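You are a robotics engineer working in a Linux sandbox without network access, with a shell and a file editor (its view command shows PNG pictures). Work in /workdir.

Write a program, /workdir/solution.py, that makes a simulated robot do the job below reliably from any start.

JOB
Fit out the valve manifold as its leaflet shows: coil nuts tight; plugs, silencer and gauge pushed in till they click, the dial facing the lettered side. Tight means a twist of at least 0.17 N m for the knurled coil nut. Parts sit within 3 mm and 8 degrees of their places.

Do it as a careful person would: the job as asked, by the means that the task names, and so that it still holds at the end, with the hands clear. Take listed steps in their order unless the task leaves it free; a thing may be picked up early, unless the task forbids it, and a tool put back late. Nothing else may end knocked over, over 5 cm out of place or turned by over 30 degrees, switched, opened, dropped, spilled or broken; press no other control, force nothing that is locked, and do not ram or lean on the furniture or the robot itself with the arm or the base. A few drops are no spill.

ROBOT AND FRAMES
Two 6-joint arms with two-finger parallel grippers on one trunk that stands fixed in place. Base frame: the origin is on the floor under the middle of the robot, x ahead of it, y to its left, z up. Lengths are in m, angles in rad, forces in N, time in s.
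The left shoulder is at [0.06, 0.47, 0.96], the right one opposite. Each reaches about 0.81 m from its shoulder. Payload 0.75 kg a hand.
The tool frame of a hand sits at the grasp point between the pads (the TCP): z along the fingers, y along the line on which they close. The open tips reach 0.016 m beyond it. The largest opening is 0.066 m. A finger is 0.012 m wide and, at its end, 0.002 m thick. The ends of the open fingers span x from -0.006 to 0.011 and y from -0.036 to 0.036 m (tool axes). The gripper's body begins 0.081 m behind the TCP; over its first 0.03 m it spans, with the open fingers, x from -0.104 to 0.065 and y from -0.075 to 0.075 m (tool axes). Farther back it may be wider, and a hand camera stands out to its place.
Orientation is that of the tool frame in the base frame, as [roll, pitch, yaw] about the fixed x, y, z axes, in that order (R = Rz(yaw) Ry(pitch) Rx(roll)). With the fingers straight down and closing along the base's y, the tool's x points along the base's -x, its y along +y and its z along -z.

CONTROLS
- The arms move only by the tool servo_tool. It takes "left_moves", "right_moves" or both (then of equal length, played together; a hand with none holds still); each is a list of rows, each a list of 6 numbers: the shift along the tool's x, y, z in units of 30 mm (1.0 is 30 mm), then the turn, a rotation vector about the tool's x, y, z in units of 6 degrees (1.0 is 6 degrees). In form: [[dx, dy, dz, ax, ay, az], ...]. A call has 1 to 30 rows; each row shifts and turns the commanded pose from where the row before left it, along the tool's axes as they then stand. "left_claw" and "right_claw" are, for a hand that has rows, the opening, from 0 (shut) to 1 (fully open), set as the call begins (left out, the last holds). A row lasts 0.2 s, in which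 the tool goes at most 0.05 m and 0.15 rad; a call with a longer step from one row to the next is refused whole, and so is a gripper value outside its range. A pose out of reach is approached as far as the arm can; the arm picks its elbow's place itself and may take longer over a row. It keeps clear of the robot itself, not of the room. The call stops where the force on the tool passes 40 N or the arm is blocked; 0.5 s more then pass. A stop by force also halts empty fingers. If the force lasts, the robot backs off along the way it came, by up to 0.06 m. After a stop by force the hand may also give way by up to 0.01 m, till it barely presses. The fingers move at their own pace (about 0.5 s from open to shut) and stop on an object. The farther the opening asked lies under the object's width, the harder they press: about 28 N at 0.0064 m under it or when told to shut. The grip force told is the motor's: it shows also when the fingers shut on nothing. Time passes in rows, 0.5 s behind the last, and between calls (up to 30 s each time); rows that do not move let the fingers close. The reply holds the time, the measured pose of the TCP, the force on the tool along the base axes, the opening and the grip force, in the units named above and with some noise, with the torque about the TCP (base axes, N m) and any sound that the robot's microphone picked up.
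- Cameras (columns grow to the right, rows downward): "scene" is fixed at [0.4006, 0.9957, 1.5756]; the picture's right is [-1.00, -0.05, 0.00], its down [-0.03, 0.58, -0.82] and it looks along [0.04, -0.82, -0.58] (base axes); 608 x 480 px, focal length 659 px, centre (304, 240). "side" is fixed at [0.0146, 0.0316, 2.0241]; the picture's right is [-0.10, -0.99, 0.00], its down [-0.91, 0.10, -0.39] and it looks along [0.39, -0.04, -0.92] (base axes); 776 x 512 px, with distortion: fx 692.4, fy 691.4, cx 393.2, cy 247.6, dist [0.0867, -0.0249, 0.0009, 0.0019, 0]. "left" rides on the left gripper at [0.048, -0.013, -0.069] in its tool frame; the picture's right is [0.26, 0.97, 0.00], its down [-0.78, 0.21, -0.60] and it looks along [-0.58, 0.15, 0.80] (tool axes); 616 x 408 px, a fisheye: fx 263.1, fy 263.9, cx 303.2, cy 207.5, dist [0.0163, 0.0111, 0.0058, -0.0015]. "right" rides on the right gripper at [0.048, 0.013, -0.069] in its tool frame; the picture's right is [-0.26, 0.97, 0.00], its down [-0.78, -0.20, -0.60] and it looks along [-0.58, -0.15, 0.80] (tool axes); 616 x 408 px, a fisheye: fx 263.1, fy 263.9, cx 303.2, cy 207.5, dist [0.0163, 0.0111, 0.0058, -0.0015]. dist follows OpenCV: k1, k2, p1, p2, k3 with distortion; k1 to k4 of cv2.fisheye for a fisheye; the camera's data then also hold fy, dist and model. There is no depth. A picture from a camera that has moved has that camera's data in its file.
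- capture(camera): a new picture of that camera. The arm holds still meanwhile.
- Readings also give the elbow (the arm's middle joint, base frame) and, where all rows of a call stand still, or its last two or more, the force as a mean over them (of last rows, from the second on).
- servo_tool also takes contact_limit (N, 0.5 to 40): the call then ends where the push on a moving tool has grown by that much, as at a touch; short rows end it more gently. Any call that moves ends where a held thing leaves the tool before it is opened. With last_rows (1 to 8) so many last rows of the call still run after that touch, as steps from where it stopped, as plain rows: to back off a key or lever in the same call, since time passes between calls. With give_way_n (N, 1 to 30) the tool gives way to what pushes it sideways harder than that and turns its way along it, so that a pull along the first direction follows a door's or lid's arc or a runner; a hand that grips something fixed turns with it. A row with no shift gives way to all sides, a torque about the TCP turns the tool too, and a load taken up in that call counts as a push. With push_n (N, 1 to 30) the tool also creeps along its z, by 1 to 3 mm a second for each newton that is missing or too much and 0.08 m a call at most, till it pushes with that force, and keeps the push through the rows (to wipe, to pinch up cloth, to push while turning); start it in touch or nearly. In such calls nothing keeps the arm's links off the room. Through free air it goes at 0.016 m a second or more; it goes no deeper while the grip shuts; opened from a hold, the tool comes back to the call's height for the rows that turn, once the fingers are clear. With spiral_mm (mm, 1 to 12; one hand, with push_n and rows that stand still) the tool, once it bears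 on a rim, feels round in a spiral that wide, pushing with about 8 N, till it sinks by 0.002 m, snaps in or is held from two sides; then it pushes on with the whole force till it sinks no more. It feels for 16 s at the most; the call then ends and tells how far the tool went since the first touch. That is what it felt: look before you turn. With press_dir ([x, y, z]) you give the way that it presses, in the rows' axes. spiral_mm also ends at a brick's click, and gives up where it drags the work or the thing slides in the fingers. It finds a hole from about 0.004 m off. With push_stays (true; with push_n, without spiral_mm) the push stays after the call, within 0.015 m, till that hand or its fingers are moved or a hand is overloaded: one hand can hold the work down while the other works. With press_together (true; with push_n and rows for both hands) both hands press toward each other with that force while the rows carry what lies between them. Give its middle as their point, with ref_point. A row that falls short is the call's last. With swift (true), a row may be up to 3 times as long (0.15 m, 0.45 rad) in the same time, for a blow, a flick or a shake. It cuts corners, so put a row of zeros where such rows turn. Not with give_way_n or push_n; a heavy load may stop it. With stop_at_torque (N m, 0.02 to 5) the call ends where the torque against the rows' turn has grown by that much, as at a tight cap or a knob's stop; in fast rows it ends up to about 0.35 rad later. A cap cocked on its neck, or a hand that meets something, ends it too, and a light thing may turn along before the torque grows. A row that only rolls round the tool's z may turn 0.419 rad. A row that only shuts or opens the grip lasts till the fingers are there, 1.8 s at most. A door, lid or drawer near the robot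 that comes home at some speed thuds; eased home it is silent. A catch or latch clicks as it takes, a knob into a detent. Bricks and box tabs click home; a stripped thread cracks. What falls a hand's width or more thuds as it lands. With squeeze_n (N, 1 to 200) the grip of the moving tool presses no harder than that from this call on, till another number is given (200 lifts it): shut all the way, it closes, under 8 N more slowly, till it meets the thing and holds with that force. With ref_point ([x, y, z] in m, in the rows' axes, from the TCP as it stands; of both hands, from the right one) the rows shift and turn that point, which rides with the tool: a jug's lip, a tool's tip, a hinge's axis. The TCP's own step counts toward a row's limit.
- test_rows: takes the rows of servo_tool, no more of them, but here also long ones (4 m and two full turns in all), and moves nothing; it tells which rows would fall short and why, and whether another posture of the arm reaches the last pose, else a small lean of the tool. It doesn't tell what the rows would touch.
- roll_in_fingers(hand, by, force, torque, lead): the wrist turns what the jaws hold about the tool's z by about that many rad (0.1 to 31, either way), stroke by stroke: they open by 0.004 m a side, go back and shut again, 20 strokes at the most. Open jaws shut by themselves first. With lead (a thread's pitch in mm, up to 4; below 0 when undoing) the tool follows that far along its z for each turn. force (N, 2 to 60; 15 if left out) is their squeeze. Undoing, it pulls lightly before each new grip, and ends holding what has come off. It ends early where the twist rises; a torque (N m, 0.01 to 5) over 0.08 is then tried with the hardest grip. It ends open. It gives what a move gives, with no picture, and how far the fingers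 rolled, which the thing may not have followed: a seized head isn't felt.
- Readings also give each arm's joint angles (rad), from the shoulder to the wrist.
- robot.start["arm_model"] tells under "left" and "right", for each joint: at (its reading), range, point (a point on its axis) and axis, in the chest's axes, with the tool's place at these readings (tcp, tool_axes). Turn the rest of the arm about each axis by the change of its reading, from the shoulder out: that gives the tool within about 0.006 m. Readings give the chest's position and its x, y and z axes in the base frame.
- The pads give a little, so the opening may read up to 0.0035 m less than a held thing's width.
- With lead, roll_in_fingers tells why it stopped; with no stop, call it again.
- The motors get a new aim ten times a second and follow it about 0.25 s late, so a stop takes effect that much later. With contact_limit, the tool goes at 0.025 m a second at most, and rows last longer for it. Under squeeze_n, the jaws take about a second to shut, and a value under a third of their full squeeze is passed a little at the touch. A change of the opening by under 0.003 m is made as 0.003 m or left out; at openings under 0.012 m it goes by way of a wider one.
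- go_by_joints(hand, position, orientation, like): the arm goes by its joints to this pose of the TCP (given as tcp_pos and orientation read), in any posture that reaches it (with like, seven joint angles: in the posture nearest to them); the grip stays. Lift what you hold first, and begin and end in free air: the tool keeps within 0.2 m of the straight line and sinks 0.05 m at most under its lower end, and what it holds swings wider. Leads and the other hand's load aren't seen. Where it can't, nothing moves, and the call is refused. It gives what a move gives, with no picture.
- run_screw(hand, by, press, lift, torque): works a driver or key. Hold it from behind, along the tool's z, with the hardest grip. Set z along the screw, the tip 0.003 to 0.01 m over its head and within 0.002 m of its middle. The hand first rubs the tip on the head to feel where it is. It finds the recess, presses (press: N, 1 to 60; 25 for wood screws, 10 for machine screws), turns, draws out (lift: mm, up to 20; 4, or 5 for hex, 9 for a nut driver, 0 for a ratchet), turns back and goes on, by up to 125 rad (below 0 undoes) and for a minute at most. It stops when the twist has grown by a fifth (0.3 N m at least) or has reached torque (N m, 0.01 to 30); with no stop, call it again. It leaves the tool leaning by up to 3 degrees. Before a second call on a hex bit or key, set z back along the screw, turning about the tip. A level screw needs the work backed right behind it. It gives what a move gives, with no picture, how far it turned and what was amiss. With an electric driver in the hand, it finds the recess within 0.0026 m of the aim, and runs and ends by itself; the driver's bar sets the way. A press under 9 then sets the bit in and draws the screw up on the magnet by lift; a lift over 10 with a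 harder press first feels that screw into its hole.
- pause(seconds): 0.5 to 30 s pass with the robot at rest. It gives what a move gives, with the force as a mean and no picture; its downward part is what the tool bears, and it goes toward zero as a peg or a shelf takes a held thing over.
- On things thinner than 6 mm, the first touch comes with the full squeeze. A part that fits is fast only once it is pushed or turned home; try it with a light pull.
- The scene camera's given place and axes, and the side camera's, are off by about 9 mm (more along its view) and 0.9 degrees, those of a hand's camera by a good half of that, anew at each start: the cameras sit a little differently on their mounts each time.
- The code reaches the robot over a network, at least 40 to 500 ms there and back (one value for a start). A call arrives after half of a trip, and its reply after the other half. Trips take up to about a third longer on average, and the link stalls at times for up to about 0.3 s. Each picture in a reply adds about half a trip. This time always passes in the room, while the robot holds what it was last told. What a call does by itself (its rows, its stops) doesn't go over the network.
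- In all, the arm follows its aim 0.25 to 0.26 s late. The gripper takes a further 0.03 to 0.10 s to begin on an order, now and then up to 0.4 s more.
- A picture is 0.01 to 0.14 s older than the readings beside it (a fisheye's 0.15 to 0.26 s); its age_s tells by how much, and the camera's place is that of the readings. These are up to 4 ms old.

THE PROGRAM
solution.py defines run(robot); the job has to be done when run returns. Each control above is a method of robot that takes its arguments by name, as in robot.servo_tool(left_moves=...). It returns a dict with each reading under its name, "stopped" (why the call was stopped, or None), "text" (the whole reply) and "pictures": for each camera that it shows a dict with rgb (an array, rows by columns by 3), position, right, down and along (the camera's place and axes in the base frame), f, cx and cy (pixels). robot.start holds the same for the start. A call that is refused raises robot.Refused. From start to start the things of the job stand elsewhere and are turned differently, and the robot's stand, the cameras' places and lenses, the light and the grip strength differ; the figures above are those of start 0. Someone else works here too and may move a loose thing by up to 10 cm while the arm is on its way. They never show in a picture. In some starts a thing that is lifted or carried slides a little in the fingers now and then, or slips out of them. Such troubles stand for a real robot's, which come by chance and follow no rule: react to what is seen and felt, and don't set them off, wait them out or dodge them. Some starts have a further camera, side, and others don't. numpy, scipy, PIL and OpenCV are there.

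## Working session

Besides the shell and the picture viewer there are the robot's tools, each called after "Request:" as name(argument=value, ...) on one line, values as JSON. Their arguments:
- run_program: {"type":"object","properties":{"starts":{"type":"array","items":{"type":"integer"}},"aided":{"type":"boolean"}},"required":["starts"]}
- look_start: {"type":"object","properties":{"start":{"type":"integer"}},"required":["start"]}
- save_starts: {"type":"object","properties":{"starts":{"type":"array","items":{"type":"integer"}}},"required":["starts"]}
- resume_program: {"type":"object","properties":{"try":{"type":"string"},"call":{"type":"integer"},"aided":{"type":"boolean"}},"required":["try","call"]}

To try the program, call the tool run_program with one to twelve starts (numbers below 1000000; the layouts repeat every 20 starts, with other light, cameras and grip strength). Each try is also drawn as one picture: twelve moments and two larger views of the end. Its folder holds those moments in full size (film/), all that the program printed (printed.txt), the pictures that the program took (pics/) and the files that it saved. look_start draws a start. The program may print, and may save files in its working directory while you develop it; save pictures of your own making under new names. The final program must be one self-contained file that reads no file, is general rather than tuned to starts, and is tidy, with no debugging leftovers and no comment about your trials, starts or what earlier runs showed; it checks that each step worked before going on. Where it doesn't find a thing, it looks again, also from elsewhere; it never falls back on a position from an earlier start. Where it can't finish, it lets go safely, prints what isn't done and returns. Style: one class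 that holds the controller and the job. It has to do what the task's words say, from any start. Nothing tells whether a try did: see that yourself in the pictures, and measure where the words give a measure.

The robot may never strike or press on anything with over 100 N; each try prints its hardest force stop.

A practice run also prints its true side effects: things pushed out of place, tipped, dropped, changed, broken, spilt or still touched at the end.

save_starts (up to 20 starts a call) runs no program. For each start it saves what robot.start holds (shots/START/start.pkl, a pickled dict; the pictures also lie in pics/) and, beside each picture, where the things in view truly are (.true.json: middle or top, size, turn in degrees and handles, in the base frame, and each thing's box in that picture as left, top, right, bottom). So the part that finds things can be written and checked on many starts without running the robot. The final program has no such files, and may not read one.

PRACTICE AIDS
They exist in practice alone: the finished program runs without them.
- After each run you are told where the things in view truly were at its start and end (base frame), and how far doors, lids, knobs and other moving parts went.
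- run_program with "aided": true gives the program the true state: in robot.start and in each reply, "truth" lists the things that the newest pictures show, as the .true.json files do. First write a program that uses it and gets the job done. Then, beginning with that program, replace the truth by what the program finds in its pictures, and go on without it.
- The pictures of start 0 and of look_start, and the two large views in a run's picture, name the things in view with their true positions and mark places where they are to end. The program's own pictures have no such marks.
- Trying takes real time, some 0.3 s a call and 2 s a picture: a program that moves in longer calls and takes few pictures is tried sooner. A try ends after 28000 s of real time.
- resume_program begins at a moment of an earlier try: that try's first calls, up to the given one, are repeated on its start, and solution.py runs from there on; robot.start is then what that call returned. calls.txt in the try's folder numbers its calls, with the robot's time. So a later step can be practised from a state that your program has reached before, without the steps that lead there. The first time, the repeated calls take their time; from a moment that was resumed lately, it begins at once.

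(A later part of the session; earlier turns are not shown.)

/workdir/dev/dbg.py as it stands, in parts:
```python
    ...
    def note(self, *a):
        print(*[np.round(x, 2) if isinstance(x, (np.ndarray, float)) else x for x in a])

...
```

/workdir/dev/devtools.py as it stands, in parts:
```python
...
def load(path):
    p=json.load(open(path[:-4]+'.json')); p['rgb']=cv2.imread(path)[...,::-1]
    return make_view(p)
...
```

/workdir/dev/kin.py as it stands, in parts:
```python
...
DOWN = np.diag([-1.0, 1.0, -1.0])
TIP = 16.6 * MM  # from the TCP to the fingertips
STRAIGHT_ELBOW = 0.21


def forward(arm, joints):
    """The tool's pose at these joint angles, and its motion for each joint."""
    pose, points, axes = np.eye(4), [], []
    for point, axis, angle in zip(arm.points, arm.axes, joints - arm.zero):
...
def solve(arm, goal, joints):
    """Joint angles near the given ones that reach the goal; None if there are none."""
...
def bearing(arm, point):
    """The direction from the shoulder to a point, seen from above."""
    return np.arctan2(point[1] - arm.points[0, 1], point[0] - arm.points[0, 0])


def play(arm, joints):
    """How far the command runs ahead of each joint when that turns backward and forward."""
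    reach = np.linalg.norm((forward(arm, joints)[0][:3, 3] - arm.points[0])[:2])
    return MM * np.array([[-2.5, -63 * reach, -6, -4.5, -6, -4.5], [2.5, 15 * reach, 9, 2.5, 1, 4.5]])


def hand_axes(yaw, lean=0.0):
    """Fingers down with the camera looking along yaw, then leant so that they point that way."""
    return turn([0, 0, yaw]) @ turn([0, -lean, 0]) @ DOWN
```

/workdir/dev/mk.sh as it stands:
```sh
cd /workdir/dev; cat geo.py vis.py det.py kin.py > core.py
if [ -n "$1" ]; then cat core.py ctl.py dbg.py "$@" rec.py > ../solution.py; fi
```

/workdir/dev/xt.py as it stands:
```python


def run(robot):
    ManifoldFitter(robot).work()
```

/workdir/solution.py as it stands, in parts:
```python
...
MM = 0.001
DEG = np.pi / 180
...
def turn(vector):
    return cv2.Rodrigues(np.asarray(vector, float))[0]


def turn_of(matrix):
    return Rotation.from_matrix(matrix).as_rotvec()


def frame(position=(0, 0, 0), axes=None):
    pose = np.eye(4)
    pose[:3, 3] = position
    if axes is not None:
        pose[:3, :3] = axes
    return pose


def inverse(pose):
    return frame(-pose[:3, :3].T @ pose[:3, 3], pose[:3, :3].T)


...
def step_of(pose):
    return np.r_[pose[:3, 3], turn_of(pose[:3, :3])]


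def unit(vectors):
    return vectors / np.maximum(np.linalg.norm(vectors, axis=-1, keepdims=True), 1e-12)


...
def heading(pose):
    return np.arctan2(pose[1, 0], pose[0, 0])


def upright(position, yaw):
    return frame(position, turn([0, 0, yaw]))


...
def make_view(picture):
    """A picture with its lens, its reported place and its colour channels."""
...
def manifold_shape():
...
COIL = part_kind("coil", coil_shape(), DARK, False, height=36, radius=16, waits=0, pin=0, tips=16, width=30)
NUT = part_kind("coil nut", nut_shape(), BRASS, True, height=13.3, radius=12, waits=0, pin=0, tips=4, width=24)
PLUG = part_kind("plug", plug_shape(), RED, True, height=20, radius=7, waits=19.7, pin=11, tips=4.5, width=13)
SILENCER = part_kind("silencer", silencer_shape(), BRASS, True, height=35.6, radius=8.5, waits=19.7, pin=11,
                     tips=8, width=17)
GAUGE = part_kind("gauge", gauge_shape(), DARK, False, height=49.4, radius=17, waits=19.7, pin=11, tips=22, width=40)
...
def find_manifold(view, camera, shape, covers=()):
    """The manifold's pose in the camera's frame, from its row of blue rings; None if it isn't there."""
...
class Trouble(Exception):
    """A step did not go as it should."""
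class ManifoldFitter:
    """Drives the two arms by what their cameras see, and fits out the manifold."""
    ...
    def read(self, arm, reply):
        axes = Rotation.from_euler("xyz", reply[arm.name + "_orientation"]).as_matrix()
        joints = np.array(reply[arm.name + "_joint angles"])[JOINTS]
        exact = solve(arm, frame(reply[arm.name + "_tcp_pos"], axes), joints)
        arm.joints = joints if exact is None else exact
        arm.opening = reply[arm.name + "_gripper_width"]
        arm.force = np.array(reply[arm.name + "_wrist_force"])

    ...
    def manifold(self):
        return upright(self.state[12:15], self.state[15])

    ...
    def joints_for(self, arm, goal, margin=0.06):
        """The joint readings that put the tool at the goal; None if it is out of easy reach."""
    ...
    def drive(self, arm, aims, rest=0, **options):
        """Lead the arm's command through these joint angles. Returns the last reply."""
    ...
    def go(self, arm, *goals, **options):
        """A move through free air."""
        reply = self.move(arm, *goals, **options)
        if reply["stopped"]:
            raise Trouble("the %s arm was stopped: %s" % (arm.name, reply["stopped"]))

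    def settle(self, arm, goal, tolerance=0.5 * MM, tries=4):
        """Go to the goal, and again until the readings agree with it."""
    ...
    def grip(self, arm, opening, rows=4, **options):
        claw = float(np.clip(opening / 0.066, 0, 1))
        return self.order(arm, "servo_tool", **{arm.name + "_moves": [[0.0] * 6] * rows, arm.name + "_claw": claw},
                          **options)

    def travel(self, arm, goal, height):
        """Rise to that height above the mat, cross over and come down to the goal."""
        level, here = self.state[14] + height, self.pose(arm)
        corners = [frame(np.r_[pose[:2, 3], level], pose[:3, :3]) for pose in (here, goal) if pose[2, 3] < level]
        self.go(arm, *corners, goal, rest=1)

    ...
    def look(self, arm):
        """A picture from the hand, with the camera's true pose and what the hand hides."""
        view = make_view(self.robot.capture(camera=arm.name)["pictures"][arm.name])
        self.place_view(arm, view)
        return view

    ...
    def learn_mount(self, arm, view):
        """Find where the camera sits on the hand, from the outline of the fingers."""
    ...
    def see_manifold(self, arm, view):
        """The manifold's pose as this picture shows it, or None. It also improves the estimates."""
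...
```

```bash
cd /workdir/dev; cat >> dbg.py <<'E'

    def checkpoint(self, name):
        import pickle
        d = {k: v for k, v in self.__dict__.items() if k not in ('robot', 'body')}
        class P(pickle.Pickler):
            def persistent_id(s, o):
                return o.name if isinstance(o, Record) and hasattr(o, 'shape') and hasattr(o, 'name') else None
        P(open('ck_%s.pkl' % name, 'wb')).dump(d)
        print('CHECKPOINT', name, 'call', len(self.robot.log) - 1)

    @classmethod
    def restore(cls, robot, blob):
        import pickle, base64, io
        class U(pickle.Unpickler):
            def persistent_load(s, n):
                return {k.name: k for k in (COIL, NUT, PLUG, SILENCER, GAUGE)}[n]
        self = cls.__new__(cls)
        self.__dict__.update(U(io.BytesIO(base64.b64decode(blob))).load())
        self.robot, self.body = robot, manifold_shape()
        return self
E
cat > res.sh <<'E'
# usage: res.sh RUN CHECKPOINT BODYFILE files...   (BODYFILE: body of run(), with `self`)
cd /workdir/dev
run=$1; ck=$2; body=$3; shift 3
{ echo; echo; echo "def run(robot):"; echo "    self = ManifoldFitter.restore(robot, '$(base64 -w0 ../runs/$run/ck_$ck.pkl)')"; echo "    left, right = self.arms"; sed 's/^/    /' $body; } > /tmp/tail.py
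sh mk.sh "$@" /tmp/tail.py
python3 -c "import ast;ast.parse(open('/workdir/solution.py').read())"
grep "CHECKPOINT $ck " ../runs/$run/printed.txt
E
cat > job1.py <<'E'

    # ------------------------------------------------------------ finding the manifold

    def viewpoints(self, arm, centre):
        """Tool poses from which the hand's camera has a place on the mat in view."""
        toward, side = bearing(arm, centre), np.sign(arm.points[0, 1])
        for back, across, height, yaw, lean in ((0.13, 0, 0.2, 0, 10), (0.15, 0.06, 0.15, -35, 5),
                                                (0.06, -0.05, 0.17, 30, 25), (0.07, 0, 0.15, 0, 25)):
            for more in np.arange(0, 0.3, 0.02):
                pose = frame(centre + turn([0, 0, toward]) @ [-back - more, across * side, height],
                             hand_axes(toward + side * yaw * DEG, lean * DEG + more))
                if self.joints_for(arm, pose, margin=0.2) is not None:
                    yield pose
                    break

    def survey(self, arm):
        """Look at the manifold from several sides, to learn the errors of the arm and its camera."""
        sights = 0
        for pose in self.viewpoints(arm, self.state[12:15].copy()):
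            self.travel(arm, pose, CLEAR)
            view = self.look(arm)
            self.learn_mount(arm, view)
            sights += self.see_manifold(arm, view) is not None
        if sights < 2:
            raise Trouble("the %s hand's camera doesn't find the manifold" % arm.name)

    def sight_manifold(self, arm):
        """The manifold as the hand sees it from here, or else from higher up."""
        seen = self.see_manifold(arm, self.look(arm))
        for pose in self.viewpoints(arm, self.state[12:15].copy()) if seen is None else ():
            self.travel(arm, pose, CLEAR)
            if self.see_manifold(arm, self.look(arm)) is not None:
                return None
        if seen is None:
            raise Trouble("the manifold is not to be seen")
        return seen

    def park(self, arm):
        side = np.sign(arm.points[0, 1])
        self.travel(arm, frame([0.36, side * 0.42, self.state[14] + 0.25], DOWN), CLEAR)

    # ------------------------------------------------------------ sliding the manifold

    def expect_manifold(self, pose):
        """The manifold has been moved, to about this pose."""
        self.state[[12, 13, 15]] = pose[0, 3], pose[1, 3], heading(pose)
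        self.doubt += np.diag(np.r_[np.zeros(12), 0.02, 0.02, 0.0005, 0.1] ** 2)

    def haul(self, arm, goal):
        """Drag the tool along the mat to the goal, leading the soft joints by the pull that it takes."""
        start = self.pose(arm)
        way, length = unit((goal - start)[:2, 3]), np.linalg.norm((goal - start)[:2, 3])
        swing, pull = turn_of(goal[:3, :3] @ start[:3, :3].T), SLIDING_FORCE * way
        for _ in range(int(length / 0.03) + 4):
            left = (goal - self.pose(arm))[:2, 3] @ way
            if left < 3 * MM:
                break
            left = max(left - 0.035, 0)
            target = frame(goal[:3, 3] - np.r_[way * left, 0], turn(-swing * left / length) @ goal[:3, :3])
            joints = self.joints_for(arm, target, margin=0.02)
            if joints is None:
                break
            rates, (low, high) = forward(arm, joints)[1], play(arm, joints)
            lead = np.where(np.linalg.solve(rates, np.r_[way, 0, 0, 0, 0]) > 0, high, low)
            first, aim = arm.joints + arm.slack, joints + lead + SOFTNESS * (pull @ rates[:2])
            reply = self.drive(arm, np.linspace(first, aim, 5)[1:])
            if reply["stopped"]:
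                arm.slack = np.zeros(6)
                break
            arm.slack, miss = aim - arm.joints, (target - self.pose(arm))[:2, 3]
            pull += 0.6 * np.linalg.solve(rates[:2] * SOFTNESS @ rates[:2].T + 0.5 * MM * np.eye(2), miss)
            pull /= max(1, np.linalg.norm(pull) / (2 * SLIDING_FORCE))
            self.note('   miss', miss * 1000, 'pull', pull, 'rot', turn_of(self.pose(arm)[:3, :3] @ start[:3, :3].T) / DEG)
        rest = play(arm, arm.joints).mean(0)
        self.drive(arm, arm.joints + np.linspace(arm.slack, rest, 4)[1:])

    def slide_manifold(self, arm, goal, pushing=False):
        """Move the manifold over the mat: by its two middle fittings, or pushing on its lettered side."""
        if pushing:
            hold, gap = frame(np.array([-57, -3, 39]) * MM, hand_axes(0, 35 * DEG)), frame((-8 * MM, 0, 0))
        else:
            hold, gap = frame(np.array([-30, -3, 60]) * MM, hand_axes(0, 35 * DEG)), np.eye(4)
        for _ in range(6):
            self.grip(arm, OPEN)
            here = self.manifold() @ gap @ hold @ frame((0, 0, -35 * MM))
            self.travel(arm, here, CLEAR)
            seen = self.sight_manifold(arm)
            if seen is None:
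                continue
            miss = step_of(inverse(goal) @ self.manifold())
            self.note('slide miss', miss * 1000)
            if np.abs(miss[:2]).max() < 9 * MM and abs(miss[5]) < 5 * DEG:
                return
            self.go(arm, seen @ gap @ hold @ frame((0, 0, -14 * MM)), stride=0.01, rest=1)
            self.settle(arm, seen @ gap @ hold @ frame((0, 0, -14 * MM)), tolerance=1.5 * MM, tries=2)
            self.go(arm, seen @ gap @ hold, stride=0.005)
            if not pushing:
                self.grip(arm, 0, rows=2)
            if pushing or abs(arm.opening - 59 * MM) < 3 * MM:
                carried = inverse(self.pose(arm) if not pushing else seen @ hold) @ seen
                end = goal @ inverse(self.manifold()) @ seen @ inverse(carried)
                self.haul(arm, end)
                self.expect_manifold(self.pose(arm) @ carried)
            self.grip(arm, OPEN, rows=2)
            self.go(arm, self.pose(arm) @ frame((0, 0, -35 * MM)))
        raise Trouble("the manifold doesn't slide to its place")
E
python3 - <<'E'
s=open('/workdir/dev/kin.py').read()
s=s.replace("STRAIGHT_ELBOW = 0.21\n","""STRAIGHT_ELBOW = 0.21
SOFTNESS = np.array([6.4, 3, 2.4, 13, 13, 60]) / 1000  # of each joint, in rad per N m
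OPEN = 66 * MM
CLEAR = 0.14  # a height over the mat at which the TCP passes over everything
SLIDING_FORCE = 15.0
""")
open('/workdir/dev/kin.py','w').write(s)
E
cat > x5.py <<'E'

    def work(self):
        left, right = self.arms
        for name in ("scene", "side"):
            if name in self.robot.start["pictures"]:
                view = make_view(self.robot.start["pictures"][name])
                fit = find_manifold(view, view.pose, self.body)
                if fit is not None:
                    W = view.pose @ fit.pose
                    self.state[12:] = np.r_[W[:3, 3], heading(W)]
                    break
        self.park(right); self.survey(right)
        self.home = home = self.manifold()
        self.checkpoint('a')
        self.slide_manifold(right, upright([0.398, home[1, 3] - 0.006, home[2, 3]], 0))
        self.slide_manifold(right, upright([0.40, 0.066, home[2, 3]], 0))
        self.park(right)
        self.park(left); self.survey(left)
        self.checkpoint('L')
E
sh mk.sh job1.py x5.py xt.py; python3 -c "import ast;ast.parse(open('/workdir/solution.py').read())"
```

```text
(no output)
```

Request:
run_program(starts=[2,6])

```text
start 2: the program ran to its end; ended at 139 s after 94 calls; force stops 6, the hardest at 40 N; side effects: none; picture: runs/011_start2/film.png
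truly, at the start (base frame, m): solenoid coil middle [0.572, 0.267, 0.766], turned -20.0 degrees; solenoid coil middle [0.577, 0.193, 0.766], turned -98.0 degrees; solenoid coil middle [0.571, 0.121, 0.766], turned -170.0 degrees; knurled coil nut middle [0.49, 0.26, 0.755], turned -90.0 degrees; knurled coil nut middle [0.49, 0.194, 0.755], turned -90.0 degrees; knurled coil nut middle [0.49, 0.128, 0.755], turned -90.0 degrees; pressure gauge middle [0.59, -0.21, 0.787], turned -90.0 degrees; blanking plug middle [0.52, -0.21, 0.772], turned -90.0 degrees; blanking plug middle [0.52, -0.29, 0.772], turned -90.0 degrees; bronze silencer middle [0.59, -0.29, 0.78], turned -90.0 degrees; valve kit board middle [0.52, -0.03, 0.754], turned -90.0 degrees; valve manifold middle [0.55, -0.03, 0.79], turned -90.0 degrees
truly, at the end (base frame, m): solenoid coil middle [0.572, 0.267, 0.766], turned -20.0 degrees; solenoid coil middle [0.577, 0.193, 0.766], turned -98.0 degrees; solenoid coil middle [0.571, 0.121, 0.766], turned -170.0 degrees; knurled coil nut middle [0.49, 0.26, 0.755], turned -90.0 degrees; knurled coil nut middle [0.49, 0.194, 0.755], turned -90.0 degrees; knurled coil nut middle [0.49, 0.128, 0.755], turned -90.0 degrees; pressure gauge middle [0.59, -0.21, 0.787], turned -90.0 degrees; blanking plug middle [0.52, -0.21, 0.772], turned -90.0 degrees; blanking plug middle [0.52, -0.29, 0.772], turned -90.0 degrees; bronze silencer middle [0.59, -0.29, 0.78], turned -90.0 degrees; valve manifold middle [0.406, -0.013, 0.79], turned -86.0 degrees; valve kit board middle [0.52, -0.03, 0.754], turned -90.0 degrees
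vo 2  p [349.7 -24.2 834.1] sl [  0 -27   6   5   3  -6] F [ 5 12 -5] w 66.1 
 [126.7] r servo 4 {'right_claw': 1.0} p [349.4 -24.7 834.2] sl [  0 -26   5   2  -1  -5] F [ 5 11 -5] w 66.1 
 [128.9] r servo 7  p [352.1 -27.7 834. ] sl [-1 15  5  2 -8 -3] F [1 2 4] w 66.1 
fit012 manifold sup 0.74 889 [399.63 -21.01 742.32] [-0.07 -0.07  3.24]
absorb 0.16 [ -0.81  -4.61  21.48  -4.11  10.81 -57.51] [399.49 -20.96 742.32  56.58]
slide miss [ -0.51 -86.96  -3.25   0.     0.    56.58]
 [131.1] r servo 4  p [362.  -27.2 815. ] sl [-2 12 -9 -4 -8  2] F [ -5 -10   2] w 66.1 
settle [-0.92 -1.13 -0.94] [ 0.1  -0.04 -0.32]
 [132.7] r servo 4  p [369.3 -27.1 801.7] sl [ -2  13 -18   2   3   2] F [ -6 -11   5] w 66.1 
 [134.1] r servo 2 {'right_claw': 0.0} p [369.5 -25.8 801.7] sl [-2  6 -1  1  1  4] F [ -7 -14   6] w 58.5 
 [135.3] r servo 4  p [371.6 -21.1 801.6] sl [  60   74 -174   55   39  -56] F [ 7 16  0] w 58.5 stopped in row 3 (right hand): the force on the tool passed its limit at 40 N (the readings are from after the stop); the commanded pose is now the measured one
 [136.6] r servo 3  p [371.5 -21.3 801.6] sl [  1 -10  -5   2   6  -2] F [ 8 19 -5] w 58.5 
 [138.0] r servo 2 {'right_claw': 1.0} p [371.4 -22.5 801.8] sl [ 2 -8 -7 -2 -1  2] F [ 5 11 -4] w 66.1 
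 [139.1] r servo 2  p [350.1 -26.  832.7] sl [  2 -23  -2   0  -2   6] F [ 6 11 -6] w 66.1 
Traceback (most recent call last):
  File "solution.py", line 955, in run
    try: _run(r)
         ~~~~^^^
  File "solution.py", line 940, in run
    ManifoldFitter(robot).work()
    ~~~~~~~~~~~~~~~~~~~~~~~~~~^^
  File "solution.py", line 933, in work
    self.slide_manifold(right, upright([0.40, 0.066, home[2, 3]], 0))
    ~~~~~~~~~~~~~~~~~~~^^^^^^^^^^^^^^^^^^^^^^^^^^^^^^^^^^^^^^^^^^^^^^
  File "solution.py", line 917, in slide_manifold
    raise Trouble("the manifold doesn't slide to its place")
<run_path>.Trouble: the manifold doesn't slide to its place
Traceback (most recent call last):
  File "solution.py", line 955, in run
    try: _run(r)
         ~~~~^^^
  File "solution.py", line 940, in run
    ManifoldFitter(robot).work()
    ~~~~~~~~~~~~~~~~~~~~~~~~~~^^
  File "solution.py", line 933, in work
    self.slide_manifold(right, upright([0.40, 0.066, home[2, 3]], 0))
    ~~~~~~~~~~~~~~~~~~~^^^^^^^^^^^^^^^^^^^^^^^^^^^^^^^^^^^^^^^^^^^^^^
  File "solution.py", line 917, in slide_manifold
    raise Trouble("the manifold doesn't slide to its place")
<run_path>.Trouble: the manifold doesn't slide to its place

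start 6: the program ran to its end; ended at 209 s after 119 calls; force stops 6, the hardest at 40 N; side effects: none; picture: runs/011_start6/film.png
truly, at the start (base frame, m): solenoid coil middle [0.572, 0.267, 0.766], turned -20.0 degrees; solenoid coil middle [0.577, 0.193, 0.766], turned -98.0 degrees; solenoid coil middle [0.571, 0.121, 0.766], turned -170.0 degrees; knurled coil nut middle [0.49, 0.26, 0.755], turned -90.0 degrees; knurled coil nut middle [0.49, 0.194, 0.755], turned -90.0 degrees; knurled coil nut middle [0.49, 0.128, 0.755], turned -90.0 degrees; pressure gauge middle [0.59, -0.21, 0.787], turned -90.0 degrees; blanking plug middle [0.52, -0.21, 0.772], turned -90.0 degrees; blanking plug middle [0.52, -0.29, 0.772], turned -90.0 degrees; bronze silencer middle [0.59, -0.29, 0.78], turned -90.0 degrees; valve manifold middle [0.55, -0.03, 0.79], turned -90.0 degrees; valve kit board middle [0.52, -0.03, 0.754], turned -90.0 degrees
truly, at the end (base frame, m): solenoid coil middle [0.572, 0.266, 0.766], turned -20.0 degrees; solenoid coil middle [0.577, 0.193, 0.766], turned -98.0 degrees; solenoid coil middle [0.571, 0.121, 0.766], turned -170.0 degrees; knurled coil nut middle [0.49, 0.26, 0.755], turned -90.0 degrees; knurled coil nut middle [0.49, 0.194, 0.755], turned -90.0 degrees; knurled coil nut middle [0.49, 0.128, 0.755], turned -90.0 degrees; pressure gauge middle [0.59, -0.21, 0.787], turned -90.0 degrees; blanking plug middle [0.52, -0.21, 0.772], turned -90.0 degrees; blanking plug middle [0.52, -0.29, 0.772], turned -90.0 degrees; bronze silencer middle [0.59, -0.29, 0.78], turned -90.0 degrees; valve manifold middle [0.391, -0.01, 0.79], turned -87.0 degrees; valve kit board middle [0.52, -0.03, 0.754],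 turned -90.0 degrees
2 -15   1  -7  -7   4] F [ 4 11 -5] w 65.9 
 [195.1] r servo 7  p [356.8 -24.6 841.9] sl [ -1  28  -2 -10  -7  12] F [0 2 4] w 65.9 
fit014 manifold sup 0.79 812 [404.1  -18.96 746.09] [-0.07  0.01  2.66]
absorb 0.11 [ -3.46   3.7    5.6  -12.97 -66.13  71.62] [404.12 -18.87 746.15  46.45]
slide miss [  4.12 -84.87  -1.48   0.     0.    46.45]
 [197.9] r servo 4  p [365.8 -26.6 816.2] sl [ -1  12 -17  -4  -2  -2] F [-5 -8  4] w 65.9 
settle [ 1.32 -2.9   0.84] [0.19 0.18 0.2 ]
 [199.3] r servo 2  p [366.7 -24.1 816.7] sl [ 4  7 -8 -3  5 -5] F [ -4 -12   2] w 65.9 
settle [ 0.17 -0.44  0.97] [-0.06  0.06  0.02]
 [200.9] r servo 3  p [374.  -23.2 805.9] sl [ -3   6  -2 -10 -12  12] F [ -5 -11   3] w 65.9 
 [202.5] r servo 2 {'right_claw': 0.0} p [374.5 -22.7 806. ] sl [-3  4  1  0 -7  0] F [-6 -9  5] w 58.6 
 [204.0] r servo 4  p [377.9 -16.5 805.5] sl [  63   70 -162   59   32  -56] F [10 22 -1] w 58.6 stopped in row 3 (right hand): the force on the tool passed its limit at 40 N (the readings are from after the stop); the commanded pose is now the measured one
 [205.6] r servo 3  p [377.7 -16.7 805.4] sl [  1 -10  -4  -2   4   2] F [11 19 -8] w 58.6 
 [207.1] r servo 2 {'right_claw': 1.0} p [376.6 -19.2 805.3] sl [  3  -5 -10 -14  -2  10] F [ 5 12 -4] w 65.9 
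 [208.6] r servo 2  p [356.1 -23.2 838.9] sl [  6 -14  -8  -4   1   9] F [ 6 12 -6] w 65.9 
Traceback (most recent call last):
  File "solution.py", line 955, in run
    try: _run(r)
         ~~~~^^^
  File "solution.py", line 940, in run
    ManifoldFitter(robot).work()
    ~~~~~~~~~~~~~~~~~~~~~~~~~~^^
  File "solution.py", line 933, in work
    self.slide_manifold(right, upright([0.40, 0.066, home[2, 3]], 0))
    ~~~~~~~~~~~~~~~~~~~^^^^^^^^^^^^^^^^^^^^^^^^^^^^^^^^^^^^^^^^^^^^^^
  File "solution.py", line 917, in slide_manifold
    raise Trouble("the manifold doesn't slide to its place")
<run_path>.Trouble: the manifold doesn't slide to its place
Traceback (most recent call last):
  File "solution.py", line 955, in run
    try: _run(r)
         ~~~~^^^
  File "solution.py", line 940, in run
    ManifoldFitter(robot).work()
    ~~~~~~~~~~~~~~~~~~~~~~~~~~^^
  File "solution.py", line 933, in work
    self.slide_manifold(right, upright([0.40, 0.066, home[2, 3]], 0))
    ~~~~~~~~~~~~~~~~~~~^^^^^^^^^^^^^^^^^^^^^^^^^^^^^^^^^^^^^^^^^^^^^^
  File "solution.py", line 917, in slide_manifold
    raise Trouble("the manifold doesn't slide to its place")
<run_path>.Trouble: the manifold doesn't slide to its place
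```

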